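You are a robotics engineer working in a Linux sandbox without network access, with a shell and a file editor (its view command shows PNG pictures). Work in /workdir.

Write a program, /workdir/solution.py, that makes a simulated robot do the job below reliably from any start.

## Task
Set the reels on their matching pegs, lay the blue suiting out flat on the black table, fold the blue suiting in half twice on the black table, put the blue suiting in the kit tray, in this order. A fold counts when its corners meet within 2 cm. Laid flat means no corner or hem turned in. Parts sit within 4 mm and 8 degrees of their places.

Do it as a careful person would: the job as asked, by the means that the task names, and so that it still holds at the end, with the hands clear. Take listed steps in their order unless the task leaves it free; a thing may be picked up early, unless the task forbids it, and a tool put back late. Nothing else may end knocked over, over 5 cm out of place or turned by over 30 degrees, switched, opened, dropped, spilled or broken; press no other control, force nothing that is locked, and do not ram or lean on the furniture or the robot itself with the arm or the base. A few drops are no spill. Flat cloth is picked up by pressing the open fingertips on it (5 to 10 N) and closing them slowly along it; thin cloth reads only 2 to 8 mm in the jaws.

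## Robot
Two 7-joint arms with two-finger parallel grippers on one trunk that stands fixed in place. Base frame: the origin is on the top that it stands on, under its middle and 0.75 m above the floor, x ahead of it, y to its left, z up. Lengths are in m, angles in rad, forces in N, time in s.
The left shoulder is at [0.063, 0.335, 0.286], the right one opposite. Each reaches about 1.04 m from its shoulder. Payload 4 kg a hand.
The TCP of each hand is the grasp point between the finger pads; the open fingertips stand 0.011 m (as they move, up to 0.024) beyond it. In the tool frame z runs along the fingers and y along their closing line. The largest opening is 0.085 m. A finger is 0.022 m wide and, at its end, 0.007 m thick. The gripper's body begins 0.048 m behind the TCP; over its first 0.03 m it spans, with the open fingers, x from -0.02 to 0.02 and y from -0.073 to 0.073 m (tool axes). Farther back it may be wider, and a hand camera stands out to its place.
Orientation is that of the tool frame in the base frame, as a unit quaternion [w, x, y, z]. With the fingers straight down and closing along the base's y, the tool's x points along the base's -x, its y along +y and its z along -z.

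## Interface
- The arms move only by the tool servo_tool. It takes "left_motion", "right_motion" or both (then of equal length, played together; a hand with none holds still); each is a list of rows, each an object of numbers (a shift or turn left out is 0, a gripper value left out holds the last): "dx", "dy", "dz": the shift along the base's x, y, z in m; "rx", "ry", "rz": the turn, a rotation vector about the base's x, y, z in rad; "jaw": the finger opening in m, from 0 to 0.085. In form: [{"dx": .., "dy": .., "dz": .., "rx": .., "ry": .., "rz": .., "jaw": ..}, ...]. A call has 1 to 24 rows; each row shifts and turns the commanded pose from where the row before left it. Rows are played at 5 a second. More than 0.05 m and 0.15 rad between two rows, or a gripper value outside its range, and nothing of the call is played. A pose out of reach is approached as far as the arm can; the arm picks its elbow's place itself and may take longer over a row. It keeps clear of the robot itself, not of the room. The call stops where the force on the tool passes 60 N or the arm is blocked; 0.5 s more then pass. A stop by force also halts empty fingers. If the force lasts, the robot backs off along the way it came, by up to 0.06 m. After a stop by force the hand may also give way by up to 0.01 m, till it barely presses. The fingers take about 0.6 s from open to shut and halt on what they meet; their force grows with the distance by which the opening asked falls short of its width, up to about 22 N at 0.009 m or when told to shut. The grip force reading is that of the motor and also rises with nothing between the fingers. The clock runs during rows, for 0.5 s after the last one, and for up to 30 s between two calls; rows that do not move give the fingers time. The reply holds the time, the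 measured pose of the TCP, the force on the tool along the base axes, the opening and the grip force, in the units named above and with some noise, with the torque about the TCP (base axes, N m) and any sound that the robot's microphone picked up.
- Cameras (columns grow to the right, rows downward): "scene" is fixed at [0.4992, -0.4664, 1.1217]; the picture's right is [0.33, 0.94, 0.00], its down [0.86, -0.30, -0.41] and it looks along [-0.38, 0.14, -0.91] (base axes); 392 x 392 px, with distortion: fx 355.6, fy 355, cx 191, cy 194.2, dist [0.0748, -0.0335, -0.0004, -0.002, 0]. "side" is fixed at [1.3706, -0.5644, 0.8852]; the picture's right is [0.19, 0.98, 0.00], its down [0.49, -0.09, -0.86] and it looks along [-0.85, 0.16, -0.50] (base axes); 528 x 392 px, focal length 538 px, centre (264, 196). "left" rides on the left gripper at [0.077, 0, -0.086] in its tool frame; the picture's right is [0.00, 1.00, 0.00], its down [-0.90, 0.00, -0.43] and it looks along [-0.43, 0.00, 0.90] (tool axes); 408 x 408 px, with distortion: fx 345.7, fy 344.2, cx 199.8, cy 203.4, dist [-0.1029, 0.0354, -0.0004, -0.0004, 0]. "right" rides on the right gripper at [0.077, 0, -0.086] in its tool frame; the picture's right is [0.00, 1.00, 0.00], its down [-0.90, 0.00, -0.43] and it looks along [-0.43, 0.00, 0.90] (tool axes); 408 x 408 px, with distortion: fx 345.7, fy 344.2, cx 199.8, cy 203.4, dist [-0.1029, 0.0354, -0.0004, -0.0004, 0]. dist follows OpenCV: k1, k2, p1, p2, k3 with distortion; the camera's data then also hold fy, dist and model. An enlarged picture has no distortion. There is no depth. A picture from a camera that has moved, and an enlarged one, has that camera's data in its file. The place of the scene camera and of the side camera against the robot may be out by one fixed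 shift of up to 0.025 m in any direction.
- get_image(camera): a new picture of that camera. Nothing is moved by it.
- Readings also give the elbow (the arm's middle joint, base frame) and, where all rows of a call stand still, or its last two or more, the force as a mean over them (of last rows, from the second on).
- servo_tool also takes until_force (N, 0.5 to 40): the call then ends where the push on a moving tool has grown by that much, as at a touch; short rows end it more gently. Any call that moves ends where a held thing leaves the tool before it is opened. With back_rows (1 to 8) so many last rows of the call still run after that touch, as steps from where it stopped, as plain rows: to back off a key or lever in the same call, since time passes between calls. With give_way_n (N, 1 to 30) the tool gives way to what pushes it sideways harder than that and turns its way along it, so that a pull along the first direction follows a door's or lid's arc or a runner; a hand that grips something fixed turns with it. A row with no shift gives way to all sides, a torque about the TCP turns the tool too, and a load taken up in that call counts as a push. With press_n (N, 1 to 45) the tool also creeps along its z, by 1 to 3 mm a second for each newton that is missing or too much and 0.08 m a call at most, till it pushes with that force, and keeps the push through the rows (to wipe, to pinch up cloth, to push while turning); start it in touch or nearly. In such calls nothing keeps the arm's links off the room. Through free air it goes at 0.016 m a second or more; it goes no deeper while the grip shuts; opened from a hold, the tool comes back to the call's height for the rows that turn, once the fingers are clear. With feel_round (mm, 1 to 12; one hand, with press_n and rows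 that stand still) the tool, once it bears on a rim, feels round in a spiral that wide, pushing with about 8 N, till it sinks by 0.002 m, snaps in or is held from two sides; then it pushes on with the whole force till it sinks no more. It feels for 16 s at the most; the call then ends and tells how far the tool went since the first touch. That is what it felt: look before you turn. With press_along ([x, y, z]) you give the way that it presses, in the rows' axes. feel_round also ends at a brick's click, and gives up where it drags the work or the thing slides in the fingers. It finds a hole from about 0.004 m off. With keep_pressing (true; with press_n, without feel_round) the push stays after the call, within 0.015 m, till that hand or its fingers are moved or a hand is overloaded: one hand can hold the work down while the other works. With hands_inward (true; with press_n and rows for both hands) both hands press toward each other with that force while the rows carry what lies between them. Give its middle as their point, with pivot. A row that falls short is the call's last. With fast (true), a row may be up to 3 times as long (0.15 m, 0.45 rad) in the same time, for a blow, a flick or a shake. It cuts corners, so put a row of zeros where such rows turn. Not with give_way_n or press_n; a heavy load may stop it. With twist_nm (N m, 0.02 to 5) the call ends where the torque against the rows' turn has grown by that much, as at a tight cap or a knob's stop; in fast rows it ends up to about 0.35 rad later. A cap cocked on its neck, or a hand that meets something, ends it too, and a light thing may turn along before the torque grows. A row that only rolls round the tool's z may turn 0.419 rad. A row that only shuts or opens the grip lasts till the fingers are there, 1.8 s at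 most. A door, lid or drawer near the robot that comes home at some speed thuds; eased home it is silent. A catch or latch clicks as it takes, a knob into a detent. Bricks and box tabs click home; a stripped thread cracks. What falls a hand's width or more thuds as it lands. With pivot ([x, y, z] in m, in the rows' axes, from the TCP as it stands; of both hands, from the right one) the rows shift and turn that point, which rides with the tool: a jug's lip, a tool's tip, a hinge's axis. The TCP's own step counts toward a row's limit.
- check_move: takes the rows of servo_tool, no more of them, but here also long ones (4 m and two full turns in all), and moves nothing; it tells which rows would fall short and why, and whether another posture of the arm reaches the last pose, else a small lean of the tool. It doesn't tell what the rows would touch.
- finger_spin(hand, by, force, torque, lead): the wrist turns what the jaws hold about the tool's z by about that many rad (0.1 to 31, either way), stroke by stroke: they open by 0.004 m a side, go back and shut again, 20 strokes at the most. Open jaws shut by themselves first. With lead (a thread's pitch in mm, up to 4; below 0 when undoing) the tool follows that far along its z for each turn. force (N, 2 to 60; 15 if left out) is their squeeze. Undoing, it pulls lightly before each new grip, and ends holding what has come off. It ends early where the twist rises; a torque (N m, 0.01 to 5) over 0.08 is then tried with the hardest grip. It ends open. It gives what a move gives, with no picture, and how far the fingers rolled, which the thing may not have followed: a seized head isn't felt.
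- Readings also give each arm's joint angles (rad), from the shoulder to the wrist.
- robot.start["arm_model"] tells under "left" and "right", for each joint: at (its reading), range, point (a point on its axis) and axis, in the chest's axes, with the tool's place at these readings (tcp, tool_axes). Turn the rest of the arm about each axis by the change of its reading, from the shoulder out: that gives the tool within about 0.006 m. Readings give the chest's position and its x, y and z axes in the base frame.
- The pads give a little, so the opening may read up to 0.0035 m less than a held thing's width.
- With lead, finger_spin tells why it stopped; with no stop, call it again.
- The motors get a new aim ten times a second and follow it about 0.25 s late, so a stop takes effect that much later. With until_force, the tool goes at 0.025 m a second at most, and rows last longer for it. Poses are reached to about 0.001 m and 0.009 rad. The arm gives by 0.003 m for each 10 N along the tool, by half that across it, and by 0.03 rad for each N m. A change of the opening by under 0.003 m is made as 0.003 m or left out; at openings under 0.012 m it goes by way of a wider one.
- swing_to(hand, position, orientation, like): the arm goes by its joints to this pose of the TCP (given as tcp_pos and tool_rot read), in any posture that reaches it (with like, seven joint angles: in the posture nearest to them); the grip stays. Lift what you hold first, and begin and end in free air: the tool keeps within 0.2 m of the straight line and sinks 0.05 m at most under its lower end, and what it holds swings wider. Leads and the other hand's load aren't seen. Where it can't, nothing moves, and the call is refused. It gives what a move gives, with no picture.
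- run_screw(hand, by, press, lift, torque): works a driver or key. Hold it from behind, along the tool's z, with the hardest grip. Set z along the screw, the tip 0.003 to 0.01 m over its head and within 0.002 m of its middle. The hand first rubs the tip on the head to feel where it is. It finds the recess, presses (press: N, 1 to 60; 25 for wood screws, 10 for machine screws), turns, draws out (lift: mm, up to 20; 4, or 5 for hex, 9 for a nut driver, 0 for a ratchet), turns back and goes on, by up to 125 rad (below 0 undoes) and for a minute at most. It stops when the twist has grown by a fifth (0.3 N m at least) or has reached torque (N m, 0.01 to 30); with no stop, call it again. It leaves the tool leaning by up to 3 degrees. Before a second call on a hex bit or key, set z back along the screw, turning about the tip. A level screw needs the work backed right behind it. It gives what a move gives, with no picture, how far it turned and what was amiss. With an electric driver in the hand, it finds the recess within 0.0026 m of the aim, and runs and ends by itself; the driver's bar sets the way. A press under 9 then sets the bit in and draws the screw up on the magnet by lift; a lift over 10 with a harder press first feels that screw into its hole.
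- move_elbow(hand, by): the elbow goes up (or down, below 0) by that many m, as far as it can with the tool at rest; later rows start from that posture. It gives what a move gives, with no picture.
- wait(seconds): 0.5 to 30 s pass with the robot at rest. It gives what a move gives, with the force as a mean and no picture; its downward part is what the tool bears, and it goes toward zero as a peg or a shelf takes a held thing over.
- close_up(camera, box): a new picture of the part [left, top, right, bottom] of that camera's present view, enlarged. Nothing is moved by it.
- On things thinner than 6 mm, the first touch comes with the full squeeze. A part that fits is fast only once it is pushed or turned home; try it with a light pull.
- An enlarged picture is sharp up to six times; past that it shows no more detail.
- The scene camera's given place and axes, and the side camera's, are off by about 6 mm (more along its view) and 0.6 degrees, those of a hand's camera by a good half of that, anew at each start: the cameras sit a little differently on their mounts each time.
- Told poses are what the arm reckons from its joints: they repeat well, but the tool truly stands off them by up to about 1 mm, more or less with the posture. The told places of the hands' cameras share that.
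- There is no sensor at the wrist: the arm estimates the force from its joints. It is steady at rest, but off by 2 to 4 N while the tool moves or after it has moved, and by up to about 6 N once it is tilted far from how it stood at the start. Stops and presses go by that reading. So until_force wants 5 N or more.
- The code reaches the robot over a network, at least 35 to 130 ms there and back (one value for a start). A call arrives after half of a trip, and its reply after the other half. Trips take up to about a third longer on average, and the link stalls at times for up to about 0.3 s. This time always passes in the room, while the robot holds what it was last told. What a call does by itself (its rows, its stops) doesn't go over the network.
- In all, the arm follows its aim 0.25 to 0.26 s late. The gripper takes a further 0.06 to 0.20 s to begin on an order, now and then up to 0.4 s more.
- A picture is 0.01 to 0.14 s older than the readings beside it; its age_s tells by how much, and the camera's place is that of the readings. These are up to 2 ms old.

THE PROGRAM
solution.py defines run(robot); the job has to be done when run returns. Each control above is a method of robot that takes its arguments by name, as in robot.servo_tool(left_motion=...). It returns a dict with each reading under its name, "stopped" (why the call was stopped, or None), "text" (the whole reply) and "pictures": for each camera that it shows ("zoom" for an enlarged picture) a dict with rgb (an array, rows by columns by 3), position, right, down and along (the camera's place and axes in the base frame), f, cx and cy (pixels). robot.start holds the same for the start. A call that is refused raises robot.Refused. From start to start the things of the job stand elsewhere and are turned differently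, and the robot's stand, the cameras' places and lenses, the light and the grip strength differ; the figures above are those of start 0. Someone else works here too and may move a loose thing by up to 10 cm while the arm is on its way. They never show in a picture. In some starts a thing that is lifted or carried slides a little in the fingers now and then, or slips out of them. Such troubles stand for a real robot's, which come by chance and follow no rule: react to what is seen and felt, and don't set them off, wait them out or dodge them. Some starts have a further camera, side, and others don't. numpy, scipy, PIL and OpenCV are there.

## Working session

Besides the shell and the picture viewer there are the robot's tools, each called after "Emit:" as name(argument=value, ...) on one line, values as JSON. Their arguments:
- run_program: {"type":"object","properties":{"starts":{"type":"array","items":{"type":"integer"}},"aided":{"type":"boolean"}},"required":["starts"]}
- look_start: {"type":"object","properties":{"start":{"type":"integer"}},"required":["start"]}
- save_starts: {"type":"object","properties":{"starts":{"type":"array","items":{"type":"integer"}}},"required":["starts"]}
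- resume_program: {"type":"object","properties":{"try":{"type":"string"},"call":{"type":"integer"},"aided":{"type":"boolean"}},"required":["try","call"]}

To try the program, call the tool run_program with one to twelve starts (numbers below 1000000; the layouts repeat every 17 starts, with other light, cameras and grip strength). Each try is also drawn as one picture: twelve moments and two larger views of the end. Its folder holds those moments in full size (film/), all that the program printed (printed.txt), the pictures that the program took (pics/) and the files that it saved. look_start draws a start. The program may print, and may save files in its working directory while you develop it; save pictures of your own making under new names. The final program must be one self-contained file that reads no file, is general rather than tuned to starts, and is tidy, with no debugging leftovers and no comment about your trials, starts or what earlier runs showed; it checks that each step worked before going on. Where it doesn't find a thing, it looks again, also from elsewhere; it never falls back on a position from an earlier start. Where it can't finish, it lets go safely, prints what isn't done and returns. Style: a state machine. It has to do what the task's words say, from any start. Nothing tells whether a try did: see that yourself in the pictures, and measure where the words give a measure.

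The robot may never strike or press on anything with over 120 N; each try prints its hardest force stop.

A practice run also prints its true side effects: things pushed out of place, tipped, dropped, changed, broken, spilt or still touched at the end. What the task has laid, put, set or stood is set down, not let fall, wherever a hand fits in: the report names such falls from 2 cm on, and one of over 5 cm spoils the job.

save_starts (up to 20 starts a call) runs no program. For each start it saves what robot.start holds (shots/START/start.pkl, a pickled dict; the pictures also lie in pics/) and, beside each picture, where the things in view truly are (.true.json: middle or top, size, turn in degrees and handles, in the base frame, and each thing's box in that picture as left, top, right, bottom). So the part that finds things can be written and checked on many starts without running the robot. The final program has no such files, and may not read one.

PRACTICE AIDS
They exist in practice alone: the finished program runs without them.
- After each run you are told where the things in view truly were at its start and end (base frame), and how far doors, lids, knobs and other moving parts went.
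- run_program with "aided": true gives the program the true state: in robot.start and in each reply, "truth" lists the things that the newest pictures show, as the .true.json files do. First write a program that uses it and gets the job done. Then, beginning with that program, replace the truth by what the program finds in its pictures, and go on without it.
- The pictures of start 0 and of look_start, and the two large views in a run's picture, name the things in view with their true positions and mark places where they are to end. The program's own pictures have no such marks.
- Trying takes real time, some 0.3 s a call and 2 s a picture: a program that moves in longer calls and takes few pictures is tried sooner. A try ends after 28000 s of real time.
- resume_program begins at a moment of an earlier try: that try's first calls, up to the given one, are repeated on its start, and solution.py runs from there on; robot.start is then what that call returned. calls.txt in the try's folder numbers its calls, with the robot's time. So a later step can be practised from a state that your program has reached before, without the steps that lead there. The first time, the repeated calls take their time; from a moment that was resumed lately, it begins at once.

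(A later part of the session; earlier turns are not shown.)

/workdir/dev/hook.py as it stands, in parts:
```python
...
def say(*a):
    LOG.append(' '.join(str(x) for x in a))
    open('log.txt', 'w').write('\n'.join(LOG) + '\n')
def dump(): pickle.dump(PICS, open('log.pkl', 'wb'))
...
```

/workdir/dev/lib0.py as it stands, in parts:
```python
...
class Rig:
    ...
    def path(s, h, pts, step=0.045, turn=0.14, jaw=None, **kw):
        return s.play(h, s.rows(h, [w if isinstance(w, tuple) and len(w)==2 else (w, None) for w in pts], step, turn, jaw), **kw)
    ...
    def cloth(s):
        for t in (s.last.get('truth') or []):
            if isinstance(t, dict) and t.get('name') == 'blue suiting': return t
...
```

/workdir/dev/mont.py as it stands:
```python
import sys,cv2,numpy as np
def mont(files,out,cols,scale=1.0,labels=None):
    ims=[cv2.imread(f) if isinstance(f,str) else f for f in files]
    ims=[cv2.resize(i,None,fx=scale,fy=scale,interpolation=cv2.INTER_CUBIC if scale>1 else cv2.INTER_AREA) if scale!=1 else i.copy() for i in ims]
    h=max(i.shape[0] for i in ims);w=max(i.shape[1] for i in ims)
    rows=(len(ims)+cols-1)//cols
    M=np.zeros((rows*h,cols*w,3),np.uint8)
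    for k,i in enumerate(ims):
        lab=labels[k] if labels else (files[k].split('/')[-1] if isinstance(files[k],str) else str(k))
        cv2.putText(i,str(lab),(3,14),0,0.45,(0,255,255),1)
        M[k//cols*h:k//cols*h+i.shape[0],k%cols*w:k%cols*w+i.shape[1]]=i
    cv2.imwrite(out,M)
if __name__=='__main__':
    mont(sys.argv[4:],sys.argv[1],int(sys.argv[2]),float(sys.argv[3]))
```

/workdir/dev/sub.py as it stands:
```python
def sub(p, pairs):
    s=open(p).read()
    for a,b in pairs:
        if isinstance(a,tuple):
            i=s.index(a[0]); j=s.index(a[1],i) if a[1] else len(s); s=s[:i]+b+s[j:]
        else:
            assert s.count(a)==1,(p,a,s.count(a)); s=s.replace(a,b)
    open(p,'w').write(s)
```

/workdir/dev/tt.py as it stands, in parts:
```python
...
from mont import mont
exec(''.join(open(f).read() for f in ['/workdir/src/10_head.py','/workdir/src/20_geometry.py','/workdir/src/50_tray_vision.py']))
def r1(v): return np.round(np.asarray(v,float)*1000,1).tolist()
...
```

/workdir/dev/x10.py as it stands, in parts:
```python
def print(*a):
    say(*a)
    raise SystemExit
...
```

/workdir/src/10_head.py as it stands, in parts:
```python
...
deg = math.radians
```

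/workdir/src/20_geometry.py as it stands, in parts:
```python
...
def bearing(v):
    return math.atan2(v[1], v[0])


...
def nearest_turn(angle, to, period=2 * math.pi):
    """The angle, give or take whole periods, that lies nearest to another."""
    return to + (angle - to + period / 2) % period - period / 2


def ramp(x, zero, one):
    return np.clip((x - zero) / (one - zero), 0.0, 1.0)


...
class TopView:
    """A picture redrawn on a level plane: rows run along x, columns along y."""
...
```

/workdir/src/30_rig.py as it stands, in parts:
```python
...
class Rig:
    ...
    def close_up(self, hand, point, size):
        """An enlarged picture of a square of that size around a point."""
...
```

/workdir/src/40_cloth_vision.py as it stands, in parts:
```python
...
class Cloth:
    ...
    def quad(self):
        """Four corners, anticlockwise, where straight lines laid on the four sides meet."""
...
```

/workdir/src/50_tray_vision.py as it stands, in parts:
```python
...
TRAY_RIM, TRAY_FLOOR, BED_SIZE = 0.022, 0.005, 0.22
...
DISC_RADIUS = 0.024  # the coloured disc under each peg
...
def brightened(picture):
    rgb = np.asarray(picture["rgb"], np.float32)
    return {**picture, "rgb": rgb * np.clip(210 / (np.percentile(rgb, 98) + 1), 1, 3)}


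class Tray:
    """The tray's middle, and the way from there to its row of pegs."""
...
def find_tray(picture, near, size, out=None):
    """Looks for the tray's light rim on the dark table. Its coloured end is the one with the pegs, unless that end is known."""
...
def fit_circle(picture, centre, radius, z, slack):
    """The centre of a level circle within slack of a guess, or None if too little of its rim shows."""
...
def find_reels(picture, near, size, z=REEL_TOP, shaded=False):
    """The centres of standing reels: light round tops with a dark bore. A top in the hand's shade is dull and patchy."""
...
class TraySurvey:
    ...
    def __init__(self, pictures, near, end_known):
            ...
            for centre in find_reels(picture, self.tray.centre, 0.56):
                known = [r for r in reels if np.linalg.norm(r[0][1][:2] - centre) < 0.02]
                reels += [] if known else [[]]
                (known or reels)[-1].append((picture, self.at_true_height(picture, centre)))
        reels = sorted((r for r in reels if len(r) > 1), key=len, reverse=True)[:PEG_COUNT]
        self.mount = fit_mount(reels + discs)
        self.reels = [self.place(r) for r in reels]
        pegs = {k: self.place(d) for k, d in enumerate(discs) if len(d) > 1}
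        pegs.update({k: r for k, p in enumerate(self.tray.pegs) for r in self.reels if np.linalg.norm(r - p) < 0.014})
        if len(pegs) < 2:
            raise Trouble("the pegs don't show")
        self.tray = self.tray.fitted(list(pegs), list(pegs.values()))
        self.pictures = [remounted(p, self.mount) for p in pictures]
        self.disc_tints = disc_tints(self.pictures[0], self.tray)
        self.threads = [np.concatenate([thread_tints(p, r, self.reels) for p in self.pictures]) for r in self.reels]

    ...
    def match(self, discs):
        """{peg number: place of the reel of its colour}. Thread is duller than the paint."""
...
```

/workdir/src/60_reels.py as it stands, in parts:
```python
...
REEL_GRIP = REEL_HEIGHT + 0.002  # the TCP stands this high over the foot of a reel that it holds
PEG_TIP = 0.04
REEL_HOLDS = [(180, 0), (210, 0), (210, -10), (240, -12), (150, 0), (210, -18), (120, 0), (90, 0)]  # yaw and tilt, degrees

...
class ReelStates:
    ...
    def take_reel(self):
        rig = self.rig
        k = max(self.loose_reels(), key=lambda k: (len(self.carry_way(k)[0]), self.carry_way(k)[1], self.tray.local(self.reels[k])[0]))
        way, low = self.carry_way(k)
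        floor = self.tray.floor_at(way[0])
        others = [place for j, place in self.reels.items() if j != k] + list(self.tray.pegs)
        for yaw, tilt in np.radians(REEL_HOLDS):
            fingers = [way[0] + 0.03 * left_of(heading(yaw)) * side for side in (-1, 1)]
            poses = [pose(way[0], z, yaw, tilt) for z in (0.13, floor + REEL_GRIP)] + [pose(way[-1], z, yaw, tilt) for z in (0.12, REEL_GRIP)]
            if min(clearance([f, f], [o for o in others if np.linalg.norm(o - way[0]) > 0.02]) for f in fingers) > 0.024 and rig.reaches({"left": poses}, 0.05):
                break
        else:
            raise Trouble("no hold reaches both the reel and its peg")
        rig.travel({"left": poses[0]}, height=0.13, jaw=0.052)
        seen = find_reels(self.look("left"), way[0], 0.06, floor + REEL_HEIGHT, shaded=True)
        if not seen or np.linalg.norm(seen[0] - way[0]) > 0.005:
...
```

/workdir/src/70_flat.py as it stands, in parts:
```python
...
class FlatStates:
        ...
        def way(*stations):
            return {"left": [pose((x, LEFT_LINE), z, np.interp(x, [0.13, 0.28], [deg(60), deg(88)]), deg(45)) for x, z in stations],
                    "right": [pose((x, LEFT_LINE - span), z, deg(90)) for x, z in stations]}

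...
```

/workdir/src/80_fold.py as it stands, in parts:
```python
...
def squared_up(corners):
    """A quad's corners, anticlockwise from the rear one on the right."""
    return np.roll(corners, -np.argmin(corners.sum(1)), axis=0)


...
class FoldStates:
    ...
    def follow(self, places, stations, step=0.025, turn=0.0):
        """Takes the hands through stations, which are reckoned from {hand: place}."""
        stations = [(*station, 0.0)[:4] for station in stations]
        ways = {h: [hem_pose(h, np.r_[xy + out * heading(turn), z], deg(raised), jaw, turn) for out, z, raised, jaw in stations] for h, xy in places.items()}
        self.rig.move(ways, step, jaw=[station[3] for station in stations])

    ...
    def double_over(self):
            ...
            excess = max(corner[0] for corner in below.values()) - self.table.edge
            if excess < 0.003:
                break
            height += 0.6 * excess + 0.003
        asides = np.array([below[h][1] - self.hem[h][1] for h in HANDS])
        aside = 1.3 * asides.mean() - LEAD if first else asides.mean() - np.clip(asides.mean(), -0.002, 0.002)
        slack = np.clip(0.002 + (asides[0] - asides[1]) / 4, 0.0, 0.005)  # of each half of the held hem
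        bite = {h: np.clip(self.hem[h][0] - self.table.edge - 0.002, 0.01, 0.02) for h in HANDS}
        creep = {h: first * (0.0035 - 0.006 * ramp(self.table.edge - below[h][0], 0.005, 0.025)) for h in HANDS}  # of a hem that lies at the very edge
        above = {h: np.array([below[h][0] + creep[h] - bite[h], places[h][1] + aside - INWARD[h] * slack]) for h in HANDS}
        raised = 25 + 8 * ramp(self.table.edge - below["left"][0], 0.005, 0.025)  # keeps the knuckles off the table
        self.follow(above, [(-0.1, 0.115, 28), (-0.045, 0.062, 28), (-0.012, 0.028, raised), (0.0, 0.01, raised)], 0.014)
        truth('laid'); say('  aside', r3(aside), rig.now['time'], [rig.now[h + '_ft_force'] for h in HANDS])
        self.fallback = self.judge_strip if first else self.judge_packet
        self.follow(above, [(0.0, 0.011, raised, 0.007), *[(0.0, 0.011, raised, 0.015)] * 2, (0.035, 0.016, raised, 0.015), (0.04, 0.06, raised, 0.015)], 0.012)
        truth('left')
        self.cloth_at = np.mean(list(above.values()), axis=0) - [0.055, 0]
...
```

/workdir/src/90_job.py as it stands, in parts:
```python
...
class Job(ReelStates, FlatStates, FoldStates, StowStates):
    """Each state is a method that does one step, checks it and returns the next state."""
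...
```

```bash
cd /workdir && cat > dev/su.py <<'EOF'
# usage: su.py run starts : strip looks
import sys,pickle,glob,re
sys.path.insert(0,'/workdir/dev')
from mont import mont
exec(''.join(open(f).read() for f in sorted(glob.glob('/workdir/src/*.py'))))
ims=[];lab=[]
def tv(e,c,z,size=0.34):
    v=TopView(e['pic'],c,size,z,0.00085)
    return np.ascontiguousarray((255*(np.clip(v.rgb/np.percentile(v.rgb,97),0,1))**0.8).astype(np.uint8)[...,::-1])
for s in sys.argv[2].split(','):
    r='/workdir/runs/%s_start%s'%(sys.argv[1],s)
    L=pickle.load(open(r+'/log.pkl','rb')); T=open(r+'/log.txt').read().split('\n')
    for i,l in enumerate(T):
        if l.startswith('  strip') or l.startswith('  packet'):
            k=int([m for m in T[:i] if m.startswith('look')][-1].split()[1])
            ims.append(tv(L[k],L[k]['cloth']['centre'],0.002)); lab.append(s)
mont(ims,'/workdir/view/a.png',3,1.0,lab)
EOF
python dev/su.py 065 601,608,611; grep -h "^  hem\|^  aside [-0-9]" runs/065_*/log.txt | sed -E "s/[{}']//g; s/\.0//g; s/ \[\[.*//" | tr '\n' ' ' | sed 's/hem right: [^h]*/\n/g'
```

```text
  hem left: [401, -419], right: [399, -708]   hem left: [350, -417], right: [370, -691]   aside 006 315.1   hem left: [396, -421], right: [397, -567]   hem left: [377, -435], right: [369, -581]   aside -012 389.8   
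hem left: [398, -419], right: [400, -711]   hem left: [385, -414], right: [392, -706]   hem left: [361, -413], right: [369, -706]   aside 001 224.4   hem left: [398, -423], right: [402, -570]   hem left: [382, -446], right: [376, -585]   aside -017 292.8   
hem left: [401, -417], right: [398, -709]   hem left: [387, -416], right: [384, -709]   hem left: [367, -413], right: [369, -707]   aside -003 328.4   hem left: [398, -419], right: [401, -567]   hem left: [370, -435], right: [359, -579]   aside -012 400.2   
hem left: [397, -422], right: [401, -713]   hem left: [382, -418], right: [393, -708]   hem left: [362, -418], right: [369, -710]   aside -002 404.4   hem left: [400, -418], right: [405, -566]   hem left: [349, -414], right: [356, -562]   aside 002 475.2   
hem left: [400, -422], right: [395, -712]   hem left: [359, -414], right: [385, -697]   hem left: [354, -421], right: [380, -697]   aside 004 435.5   hem left: [402, -422], right: [401, -565]   hem left: [358, -416], right: [361, -560]   aside 004 517.3   
hem left: [396, -420], right: [398, -711]   hem left: [385, -411], right: [392, -703]   hem left: [364, -409], right: [375, -702]   aside 007 323.2   hem left: [398, -421], right: [404, -567]   hem left: [369, -432], right: [363, -576]   aside -008 392.2   
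hem left: [398, -424], right: [398, -715]   hem left: [384, -417], right: [390, -708]   hem left: [364, -417], right: [368, -709]   aside 002 237   hem left: [396, -424], right: [399, -568]   hem left: [371, -433], right: [367, -577]   aside -007 307.6   
hem left: [397, -423], right: [398, -717]   hem left: [338, -425], right: [350, -709]   aside -003 325.8   hem left: [396, -427], right: [397, -568]   hem left: [384, -435], right: [376, -579]   hem left: [378, -434], right: [370, -579]   aside -007 401.3   
hem left: [402, -420], right: [396, -712]   hem left: [352, -418], right: [381, -690]   aside 009 386.2   hem left: [402, -421], right: [402, -570]   hem left: [349, -419], right: [360, -557]   aside 005 459.2   
hem left: [400, -420], right: [398, -713]   hem left: [389, -416], right: [393, -708]   hem left: [360, -416], right: [365, -709]   aside -001 231.1   hem left: [400, -420], right: [400, -568]   hem left: [357, -416], right: [359, -562]   aside 003 300.9   
hem left: [402, -423], right: [401, -709]   hem left: [371, -434], right: [355, -718]   aside -02 331.6   hem left: [400, -426], right: [401, -566]   hem left: [351, -427], right: [357, -551]   aside 005 403.7   
hem left: [397, -423], right: [400, -707]   hem left: [382, -411], right: [390, -696]   hem left: [364, -411], right: [369, -696]   aside 008 231.4   hem left: [394, -424], right: [405, -563]   hem left: [367, -423], right: [368, -563]   aside 0 301.2   
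```

View /workdir/view/a.png

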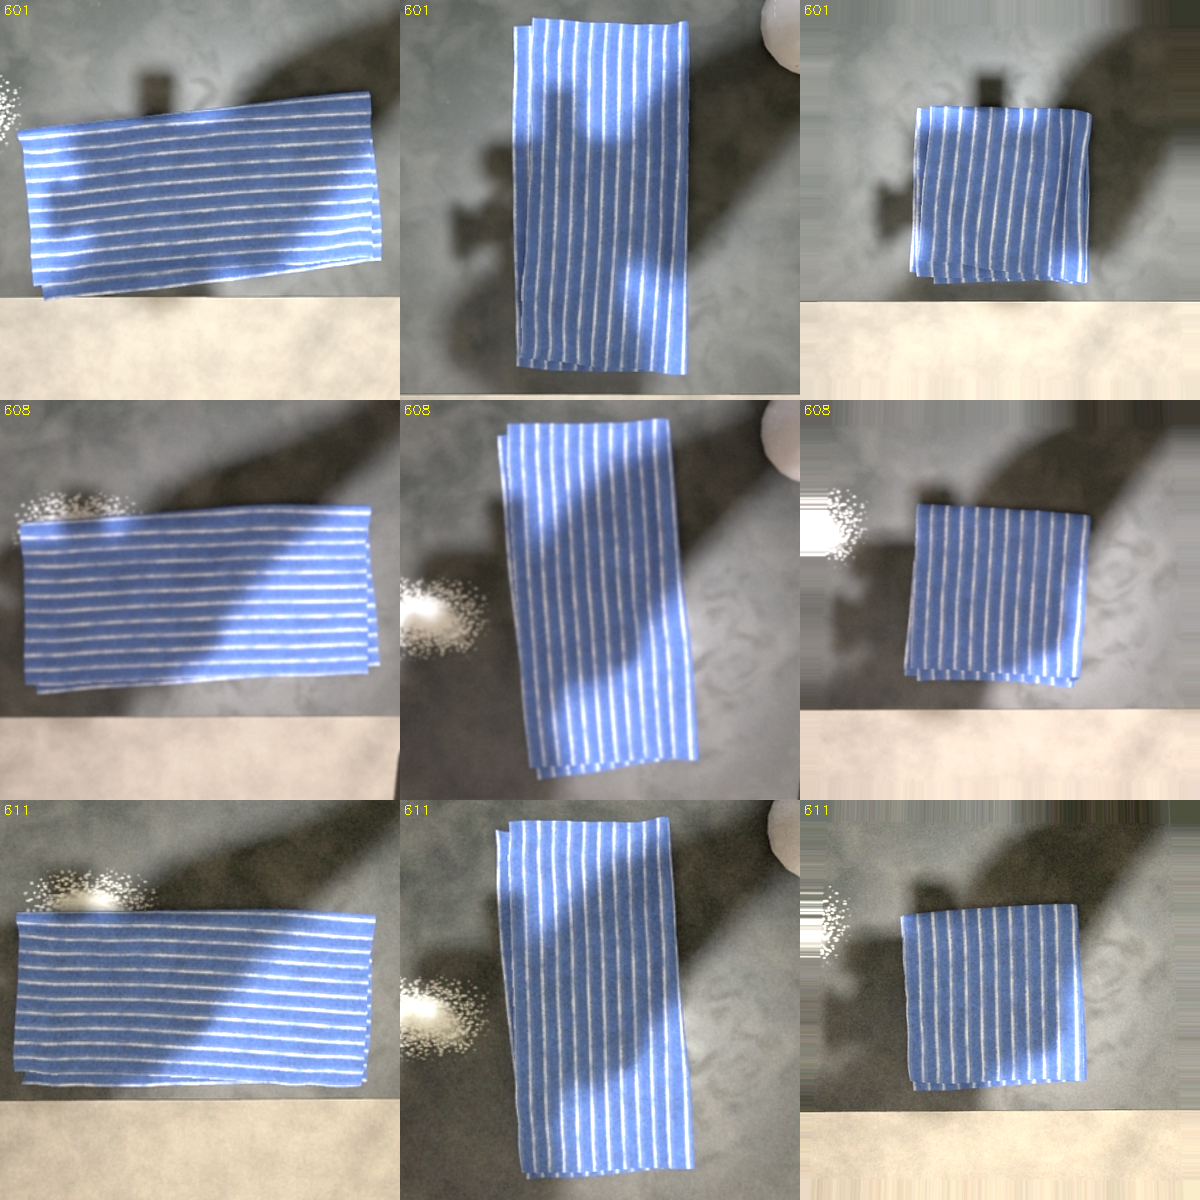

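```bash
cd /workdir && cat > dev/f6.py <<'EOF'
# fold 1: lower corners through the steps
import sys,glob,re,numpy as np
for run in sys.argv[1:]:
  for r in sorted(glob.glob('/workdir/runs/%s_*'%run)):
    T=open(r+'/log.txt').read().split('\n')
    for i,l in enumerate(T):
        if not l.startswith('   T flat'): continue
        seg=[]
        for m in T[i:]:
            if seg and m.startswith('   T flat') or re.match(r'[a-z_]+: ',m): break
            seg.append(m)
            if m.startswith('   T left'): break
        if not seg or not seg[-1].startswith('   T left'): continue
        g=lambda tag:[np.array(eval(re.match(r'   T \w+ (\[\[.*?\]\])',m).group(1))) for m in seg if m.startswith('   T '+tag)]
        F=g('flat')[0]; G=g('gripped')[0]; H=g('hang')[0]; E=g('left')[0]
        s='%s shear %3d len %d %d | grip x %d %d | hang z %3d %3d dx %3d %3d dy %3d %3d |'%(r[-3:],(G[3,1]+G[0,1]-G[1,1]-G[2,1])/2,np.linalg.norm(F[2]-F[3]),np.linalg.norm(F[1]-F[0]),G[2,0]-380,G[1,0]-380,H[3,2],H[0,2],H[3,0]-415,H[0,0]-415,H[3,1]-G[2,1],H[0,1]-G[1,1])
        for K in g('look'): s+=' x %3d %3d z %3d %3d y %3d %3d;'%(K[3,0]-380,K[0,0]-380,K[3,2],K[0,2],K[3,1]-G[2,1],K[0,1]-G[1,1])
        print(s,'L',(E[2]-E[3])[:2],'R',(E[1]-E[0])[:2])
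EOF
python dev/f6.py 059 062 064; grep -n "back, height\|(back, height" src_bak_059/80_fold.py src_bak_062/80_fold.py src_bak_064/80_fold.py
```

```text
539 shear   1 len 296 293 | grip x 24 23 | hang z  22  18 dx  19  19 dy   9   9 | x -20 -11 z   0   0 y  13   9; L [ 3 -6] R [ 0 -6]
540 shear  -9 len 291 295 | grip x 26 24 | hang z  22  17 dx -49 -47 dy -24  -6 | x -19 -18 z   0   0 y  -3  -7; L [3 5] R [2 4]
542 shear   1 len 294 293 | grip x 23 18 | hang z  17   6 dx -49 -27 dy   6  11 | x  10  11 z   0  -3 y   8   7; x  -1  -1 z   0   0 y   8   6; L [-2 -1] R [-1 -5]
544 shear  -1 len 285 295 | grip x 19 25 | hang z  25  17 dx  32   8 dy  -1   2 | x -24 -11 z   0   0 y   4   3; L [ 2 -1] R [ 0 -2]
545 shear   0 len 291 293 | grip x 26 22 | hang z  19  13 dx  -3 -12 dy  -3   3 | x -27 -14 z   0   0 y  11   2; L [ 6 -1] R [0 1]
547 shear   2 len 294 292 | grip x 23 23 | hang z  19  18 dx -12   1 dy   3   6 | x -15 -14 z   0   0 y   8   6; L [ 1 -4] R [-3 -8]
548 shear   2 len 292 294 | grip x 27 24 | hang z  21   9 dx -23 -32 dy  13  10 | x -13  13 z   1  -3 y  25  18; x -24   1 z   1   0 y  24  17; L [  1 -10] R [-6 -5]
549 shear   7 len 292 290 | grip x 23 17 | hang z  25  14 dx  20   6 dy  13  11 | x -40 -29 z   0   0 y  12   8; L [ 3 -6] R [-1 -2]
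551 shear  -7 len 295 293 | grip x 19 20 | hang z  14  10 dx -45 -24 dy   2   2 | x  12  16 z  -8 -12 y   9   6; x  -5   4 z   0   0 y  10   7; L [-8 -1] R [-2 -2]
552 shear   3 len 291 292 | grip x 22 20 | hang z  16  11 dx  21  20 dy   2   1 | x  11   6 z -23 -26 y   2  -1; x   9   4 z -25 -28 y   2  -1; x  12  10 z  -6 -12 y   3   1; L [-3  0] R [-2 -2]
553 shear  -3 len 296 293 | grip x 17 19 | hang z  12  10 dx -39 -23 dy  -1   3 | x  15  12 z -13 -27 y   7   7; x  -2   9 z   0  -1 y   8   8; x -13  -5 z   1   0 y   7   7; L [-11   2] R [-3  3]
554 shear  -3 len 291 287 | grip x 25 20 | hang z  17  11 dx  15  20 dy   4   3 | x -15   9 z   0  -3 y  14   8; x -22   3 z   0   0 y  14   9; L [-1 -1] R [-10   1]
555 shear   8 len 294 295 | grip x 17 21 | hang z  11   9 dx  -6  18 dy   6   5 | x  11  17 z  -9 -10 y  14   8; x   2   7 z   0   0 y  14   7; L [-20  -8] R [-14  -9]
555 shear  -1 len 292 294 | grip x 20 23 | hang z  19   9 dx  40  35 dy   6   5 | x   9  17 z  -3  -7 y   8   6; x  -9   1 z   0   0 y  10   6; L [-4 -3] R [-5 -2]
556 shear -13 len 293 293 | grip x 20 22 | hang z  18  11 dx -54 -34 dy -10  -6 | x  13  16 z  -9 -12 y  -2  -7; x  -7  -1 z   0   0 y  -1  -6; L [-2  5] R [-3  6]
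557 shear  -2 len 258 261 | grip x 24 23 | hang z  42  12 dx  -8  -4 dy  -8   0 | x -50  12 z  16   8 y   9  19; x -57   4 z  16   8 y   8  17; L [14  9] R [-14  -7]
558 shear   2 len 291 293 | grip x 14 20 | hang z  11   9 dx  31  24 dy   7   1 | x  11  17 z  -8  -8 y  12   4; x  -1   7 z   0   0 y  13   4; L [-11  -7] R [-8 -1]
559 shear  -2 len 288 298 | grip x 21 22 | hang z  14   7 dx  16  21 dy  -4  11 | x  10  17 z  -4 -20 y  10   7; x -14   0 z   0   0 y   9   6; L [-3 -7] R [-3  0]
560 shear   2 len 290 299 | grip x 18 21 | hang z  10   8 dx   5  16 dy   5  -2 | x  18  18 z -11 -18 y   8   2; x  -8   0 z   0   0 y  11   4; L [-5 -1] R [1 1]
561 shear  -2 len 296 291 | grip x 20 19 | hang z  12  10 dx  18  14 dy   5  -1 | x  13  13 z  -6  -8 y   4  -2; x   0   3 z   0   0 y   5  -1; L [-3  2] R [-4  0]
562 shear   0 len 286 291 | grip x 23 21 | hang z  22  11 dx   1  31 dy  -8   3 | x -14  12 z   0  -3 y  21  13; x -23   1 z   0   0 y  20  11; L [ 2 -6] R [-4 -1]
563 shear  -5 len 291 294 | grip x 23 24 | hang z  14  14 dx   4  -5 dy -10   3 | x -23 -16 z   0   0 y  -4  -1; L [2 1] R [-7 -4]
564 shear  -2 len 293 295 | grip x 19 17 | hang z  15   6 dx -49 -29 dy   9   5 | x  12  15 z  -1  -1 y  12   4; x -13  -7 z   0   2 y  14   5; L [ -3 -10] R [-11  -5]
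566 shear  -4 len 293 291 | grip x 18 19 | hang z  11   7 dx   0   0 dy   3   6 | x   2  13 z   0  -2 y  12   7; x -11  -2 z   0   0 y  11   5; L [-3 -5] R [-8 -3]
567 shear  -3 len 290 288 | grip x 17 20 | hang z  19   8 dx -49 -27 dy   6   5 | x -40  -5 z   0   0 y  24  21; L [  1 -16] R [-15 -11]
567 shear  -9 len 289 293 | grip x 20 21 | hang z  19  12 dx -36 -41 dy -10  -1 | x -44  -5 z   0   0 y  11  17; L [14 -5] R [-14 -11]
568 shear  -1 len 293 295 | grip x 25 10 | hang z  17   3 dx  11  13 dy  12   9 | x -18  11 z   0   0 y  20  17; x -29  -2 z   0   0 y  19  16; L [ 4 -8] R [-16  -6]
570 shear  -5 len 285 290 | grip x 18 24 | hang z  18  14 dx -10  -6 dy -10   1 | x -22 -21 z   0   0 y   1  -3; L [ 0 -2] R [-1 -3]
572 shear  -7 len 289 290 | grip x 24 25 | hang z  18  15 dx  18   0 dy  -1  -7 | x -31 -24 z   0   0 y   4  -6; L [ 8 -4] R [1 1]
573 shear   3 len 291 293 | grip x 18 23 | hang z  15  12 dx -23 -21 dy   5   8 | x  -4  -4 z   0   2 y   2   4; L [-3  0] R [-6 -6]
574 shear  -1 len 290 294 | grip x 19 20 | hang z  15  10 dx   7   8 dy   2   0 | x   9  15 z   8  -5 y   3   0; x -26 -12 z   8   0 y   7   4; L [ 2 -7] R [-11  -6]
src_bak_059/80_fold.py:113:        back, height = -0.195 if first else -0.186, 0.142
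src_bak_059/80_fold.py:115:            self.follow(places, [(back, height, 28), (-0.142, 0.135, 28)], 0.018)
src_bak_062/80_fold.py:128:        back, height = -0.195 if first else -0.186, 0.142
src_bak_062/80_fold.py:130:            self.follow(places, [(back, height, 28), (-0.142, 0.135, 28)], 0.018)
src_bak_064/80_fold.py:129:        back, height = (-0.195, 0.149) if first else (-0.186, 0.144)
src_bak_064/80_fold.py:131:            self.follow(places, [(back, height, 28), (-0.142, 0.135, 28)], 0.018)
```

```bash
cd /workdir && cat > /tmp/d1.py <<'EOF'
import sys,pickle,glob,re
sys.path.insert(0,'/workdir/dev')
from mont import mont
exec(''.join(open(f).read() for f in sorted(glob.glob('/workdir/src/*.py'))))
L=pickle.load(open('runs/065_start601/log.pkl','rb'))
ks=[k for k,e in enumerate(L) if 'cloth' in e]; k=ks[-1]
print([(j,L[j]['cam'],L[j]['n']) for j in range(k,len(L))])
ims=[];lab=[]
near=Tray([0.183,-0.093],deg(-91))
for j in range(k+1,k+8):
    p=brightened(L[j]['pic']); t=find_tray(p,near.centre,0.6,near.out)
    print(j,t and (t.centre.round(3),np.degrees(bearing(t.out)).round()),[np.round(c,3).tolist() for c in find_reels(p,near.centre,0.56)],[fit_circle(p,g,DISC_RADIUS,TRAY_FLOOR,0.005) is not None for g in t.pegs] if t else None)
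    ims.append(np.ascontiguousarray(np.clip(p['rgb'],0,255).astype(np.uint8)[...,::-1])); lab.append(str(j))
mont(ims,'view/a.png',4,0.8,lab)
EOF
python /tmp/d1.py
```

```text
[(36, 'right', 210), (37, 'left', 212), (38, 'left', 214), (39, 'left', 217), (40, 'left', 221), (41, 'left', 223), (42, 'left', 225), (43, 'left', 227), (44, 'right', 237), (45, 'left', 247), (46, 'left', 249), (47, 'left', 252)]
37 (array([ 0.172, -0.108]), np.float64(-92.0)) [[0.097, -0.207], [0.152, -0.207], [0.207, -0.208], [0.264, -0.209]] [True, False, False, False]
38 (array([ 0.183, -0.094]), np.float64(-92.0)) [[0.096, -0.204], [0.152, -0.204], [0.207, -0.205], [0.264, -0.206]] [True, True, True, True]
39 (array([ 0.187, -0.097]), np.float64(-92.0)) [[0.1, -0.207], [0.156, -0.207], [0.211, -0.208], [0.268, -0.209]] [True, True, True, True]
40 (array([ 0.183, -0.095]), np.float64(-92.0)) [[0.097, -0.204], [0.152, -0.204], [0.207, -0.206], [0.263, -0.207]] [True, True, True, False]
41 (array([ 0.181, -0.104]), np.float64(-92.0)) [[0.096, -0.204], [0.152, -0.204], [0.207, -0.205], [0.264, -0.206]] [False, True, False, False]
42 (array([ 0.178, -0.108]), np.float64(-92.0)) [[0.097, -0.207], [0.152, -0.208], [0.207, -0.208], [0.264, -0.21]] [True, False, False, False]
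43 (array([ 0.187, -0.097]), np.float64(-92.0)) [[0.1, -0.207], [0.156, -0.207], [0.211, -0.208], [0.268, -0.209]] [True, True, True, False]
```

View /workdir/view/a.png

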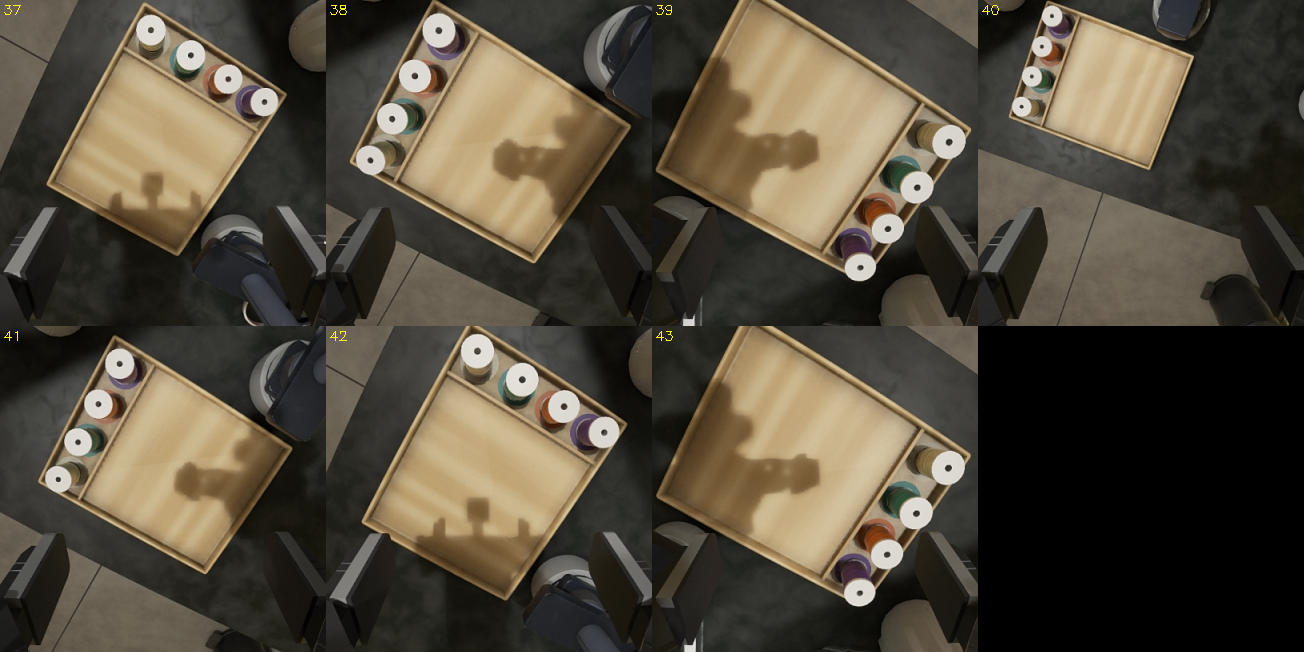

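```bash
cd /workdir && cat > /tmp/e4.py <<'EOF'
import sys; sys.path.insert(0,'/workdir/dev')
from sub import sub
sub('src/50_tray_vision.py', [('np.linalg.norm(r - p) < 0.014', 'np.linalg.norm(r - p) < DISC_RADIUS')])
sub('src/60_reels.py', [
('''PEG_TIP = 0.04
''','''REEL_FACET = deg(30)  # jaws that shut midway between two such steps from the tray's axes don't roll a reel
PEG_TIP = 0.04
'''),
('''            fingers = [way[0]''','''            yaw = nearest_turn(bearing(self.tray.out) + REEL_FACET / 2, yaw, REEL_FACET)
            fingers = [way[0]'''),
])
sub('src/80_fold.py', [
('''        back, height = (-0.195, 0.149) if first else (-0.186, 0.144)
''','''        back, height = (-0.195, 0.149) if first else (-0.186, 0.144)
        level = {**places, "left": places["left"] + [0.006 * first, 0.0]}  # its steeper slant takes more of the hem
'''),
('self.follow(places, [(back, height, 28), (-0.142, 0.135, 28)], 0.018)','self.follow(level, [(back, height, 28), (-0.142, 0.135, 28)], 0.018)'),
('first * (0.0035 - 0.006 * ramp(self.table.edge - below[h][0], 0.005, 0.025))','first * 0.006 * ramp(self.table.edge - below[h][0], 0.025, 0.005)'),
])
open('dev/x3.py','w').write('''_is_packet, _judge_tray = Job.is_packet, Job.judge_tray
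def is_packet(self, cloth):
    self.rig.tag = 'corner'
    self.rig.close_up('right', [*squared_up(cloth.quad())[1], 0.003], 0.1)
    self.rig.tag = ''
    return _is_packet(self, cloth)
Job.is_packet = is_packet
def run(robot):
    global TIME_LIMIT
    TIME_LIMIT = 1000
    job = Job(robot)
    try: job.run()
    finally:
        say(dict(Counter(job.history)), job.rig.now['time'])
        dump()
''')
EOF
python /tmp/e4.py && bash dev/b.sh dev/hook.py dev/x3.py
```

```text
1781 solution.py
```

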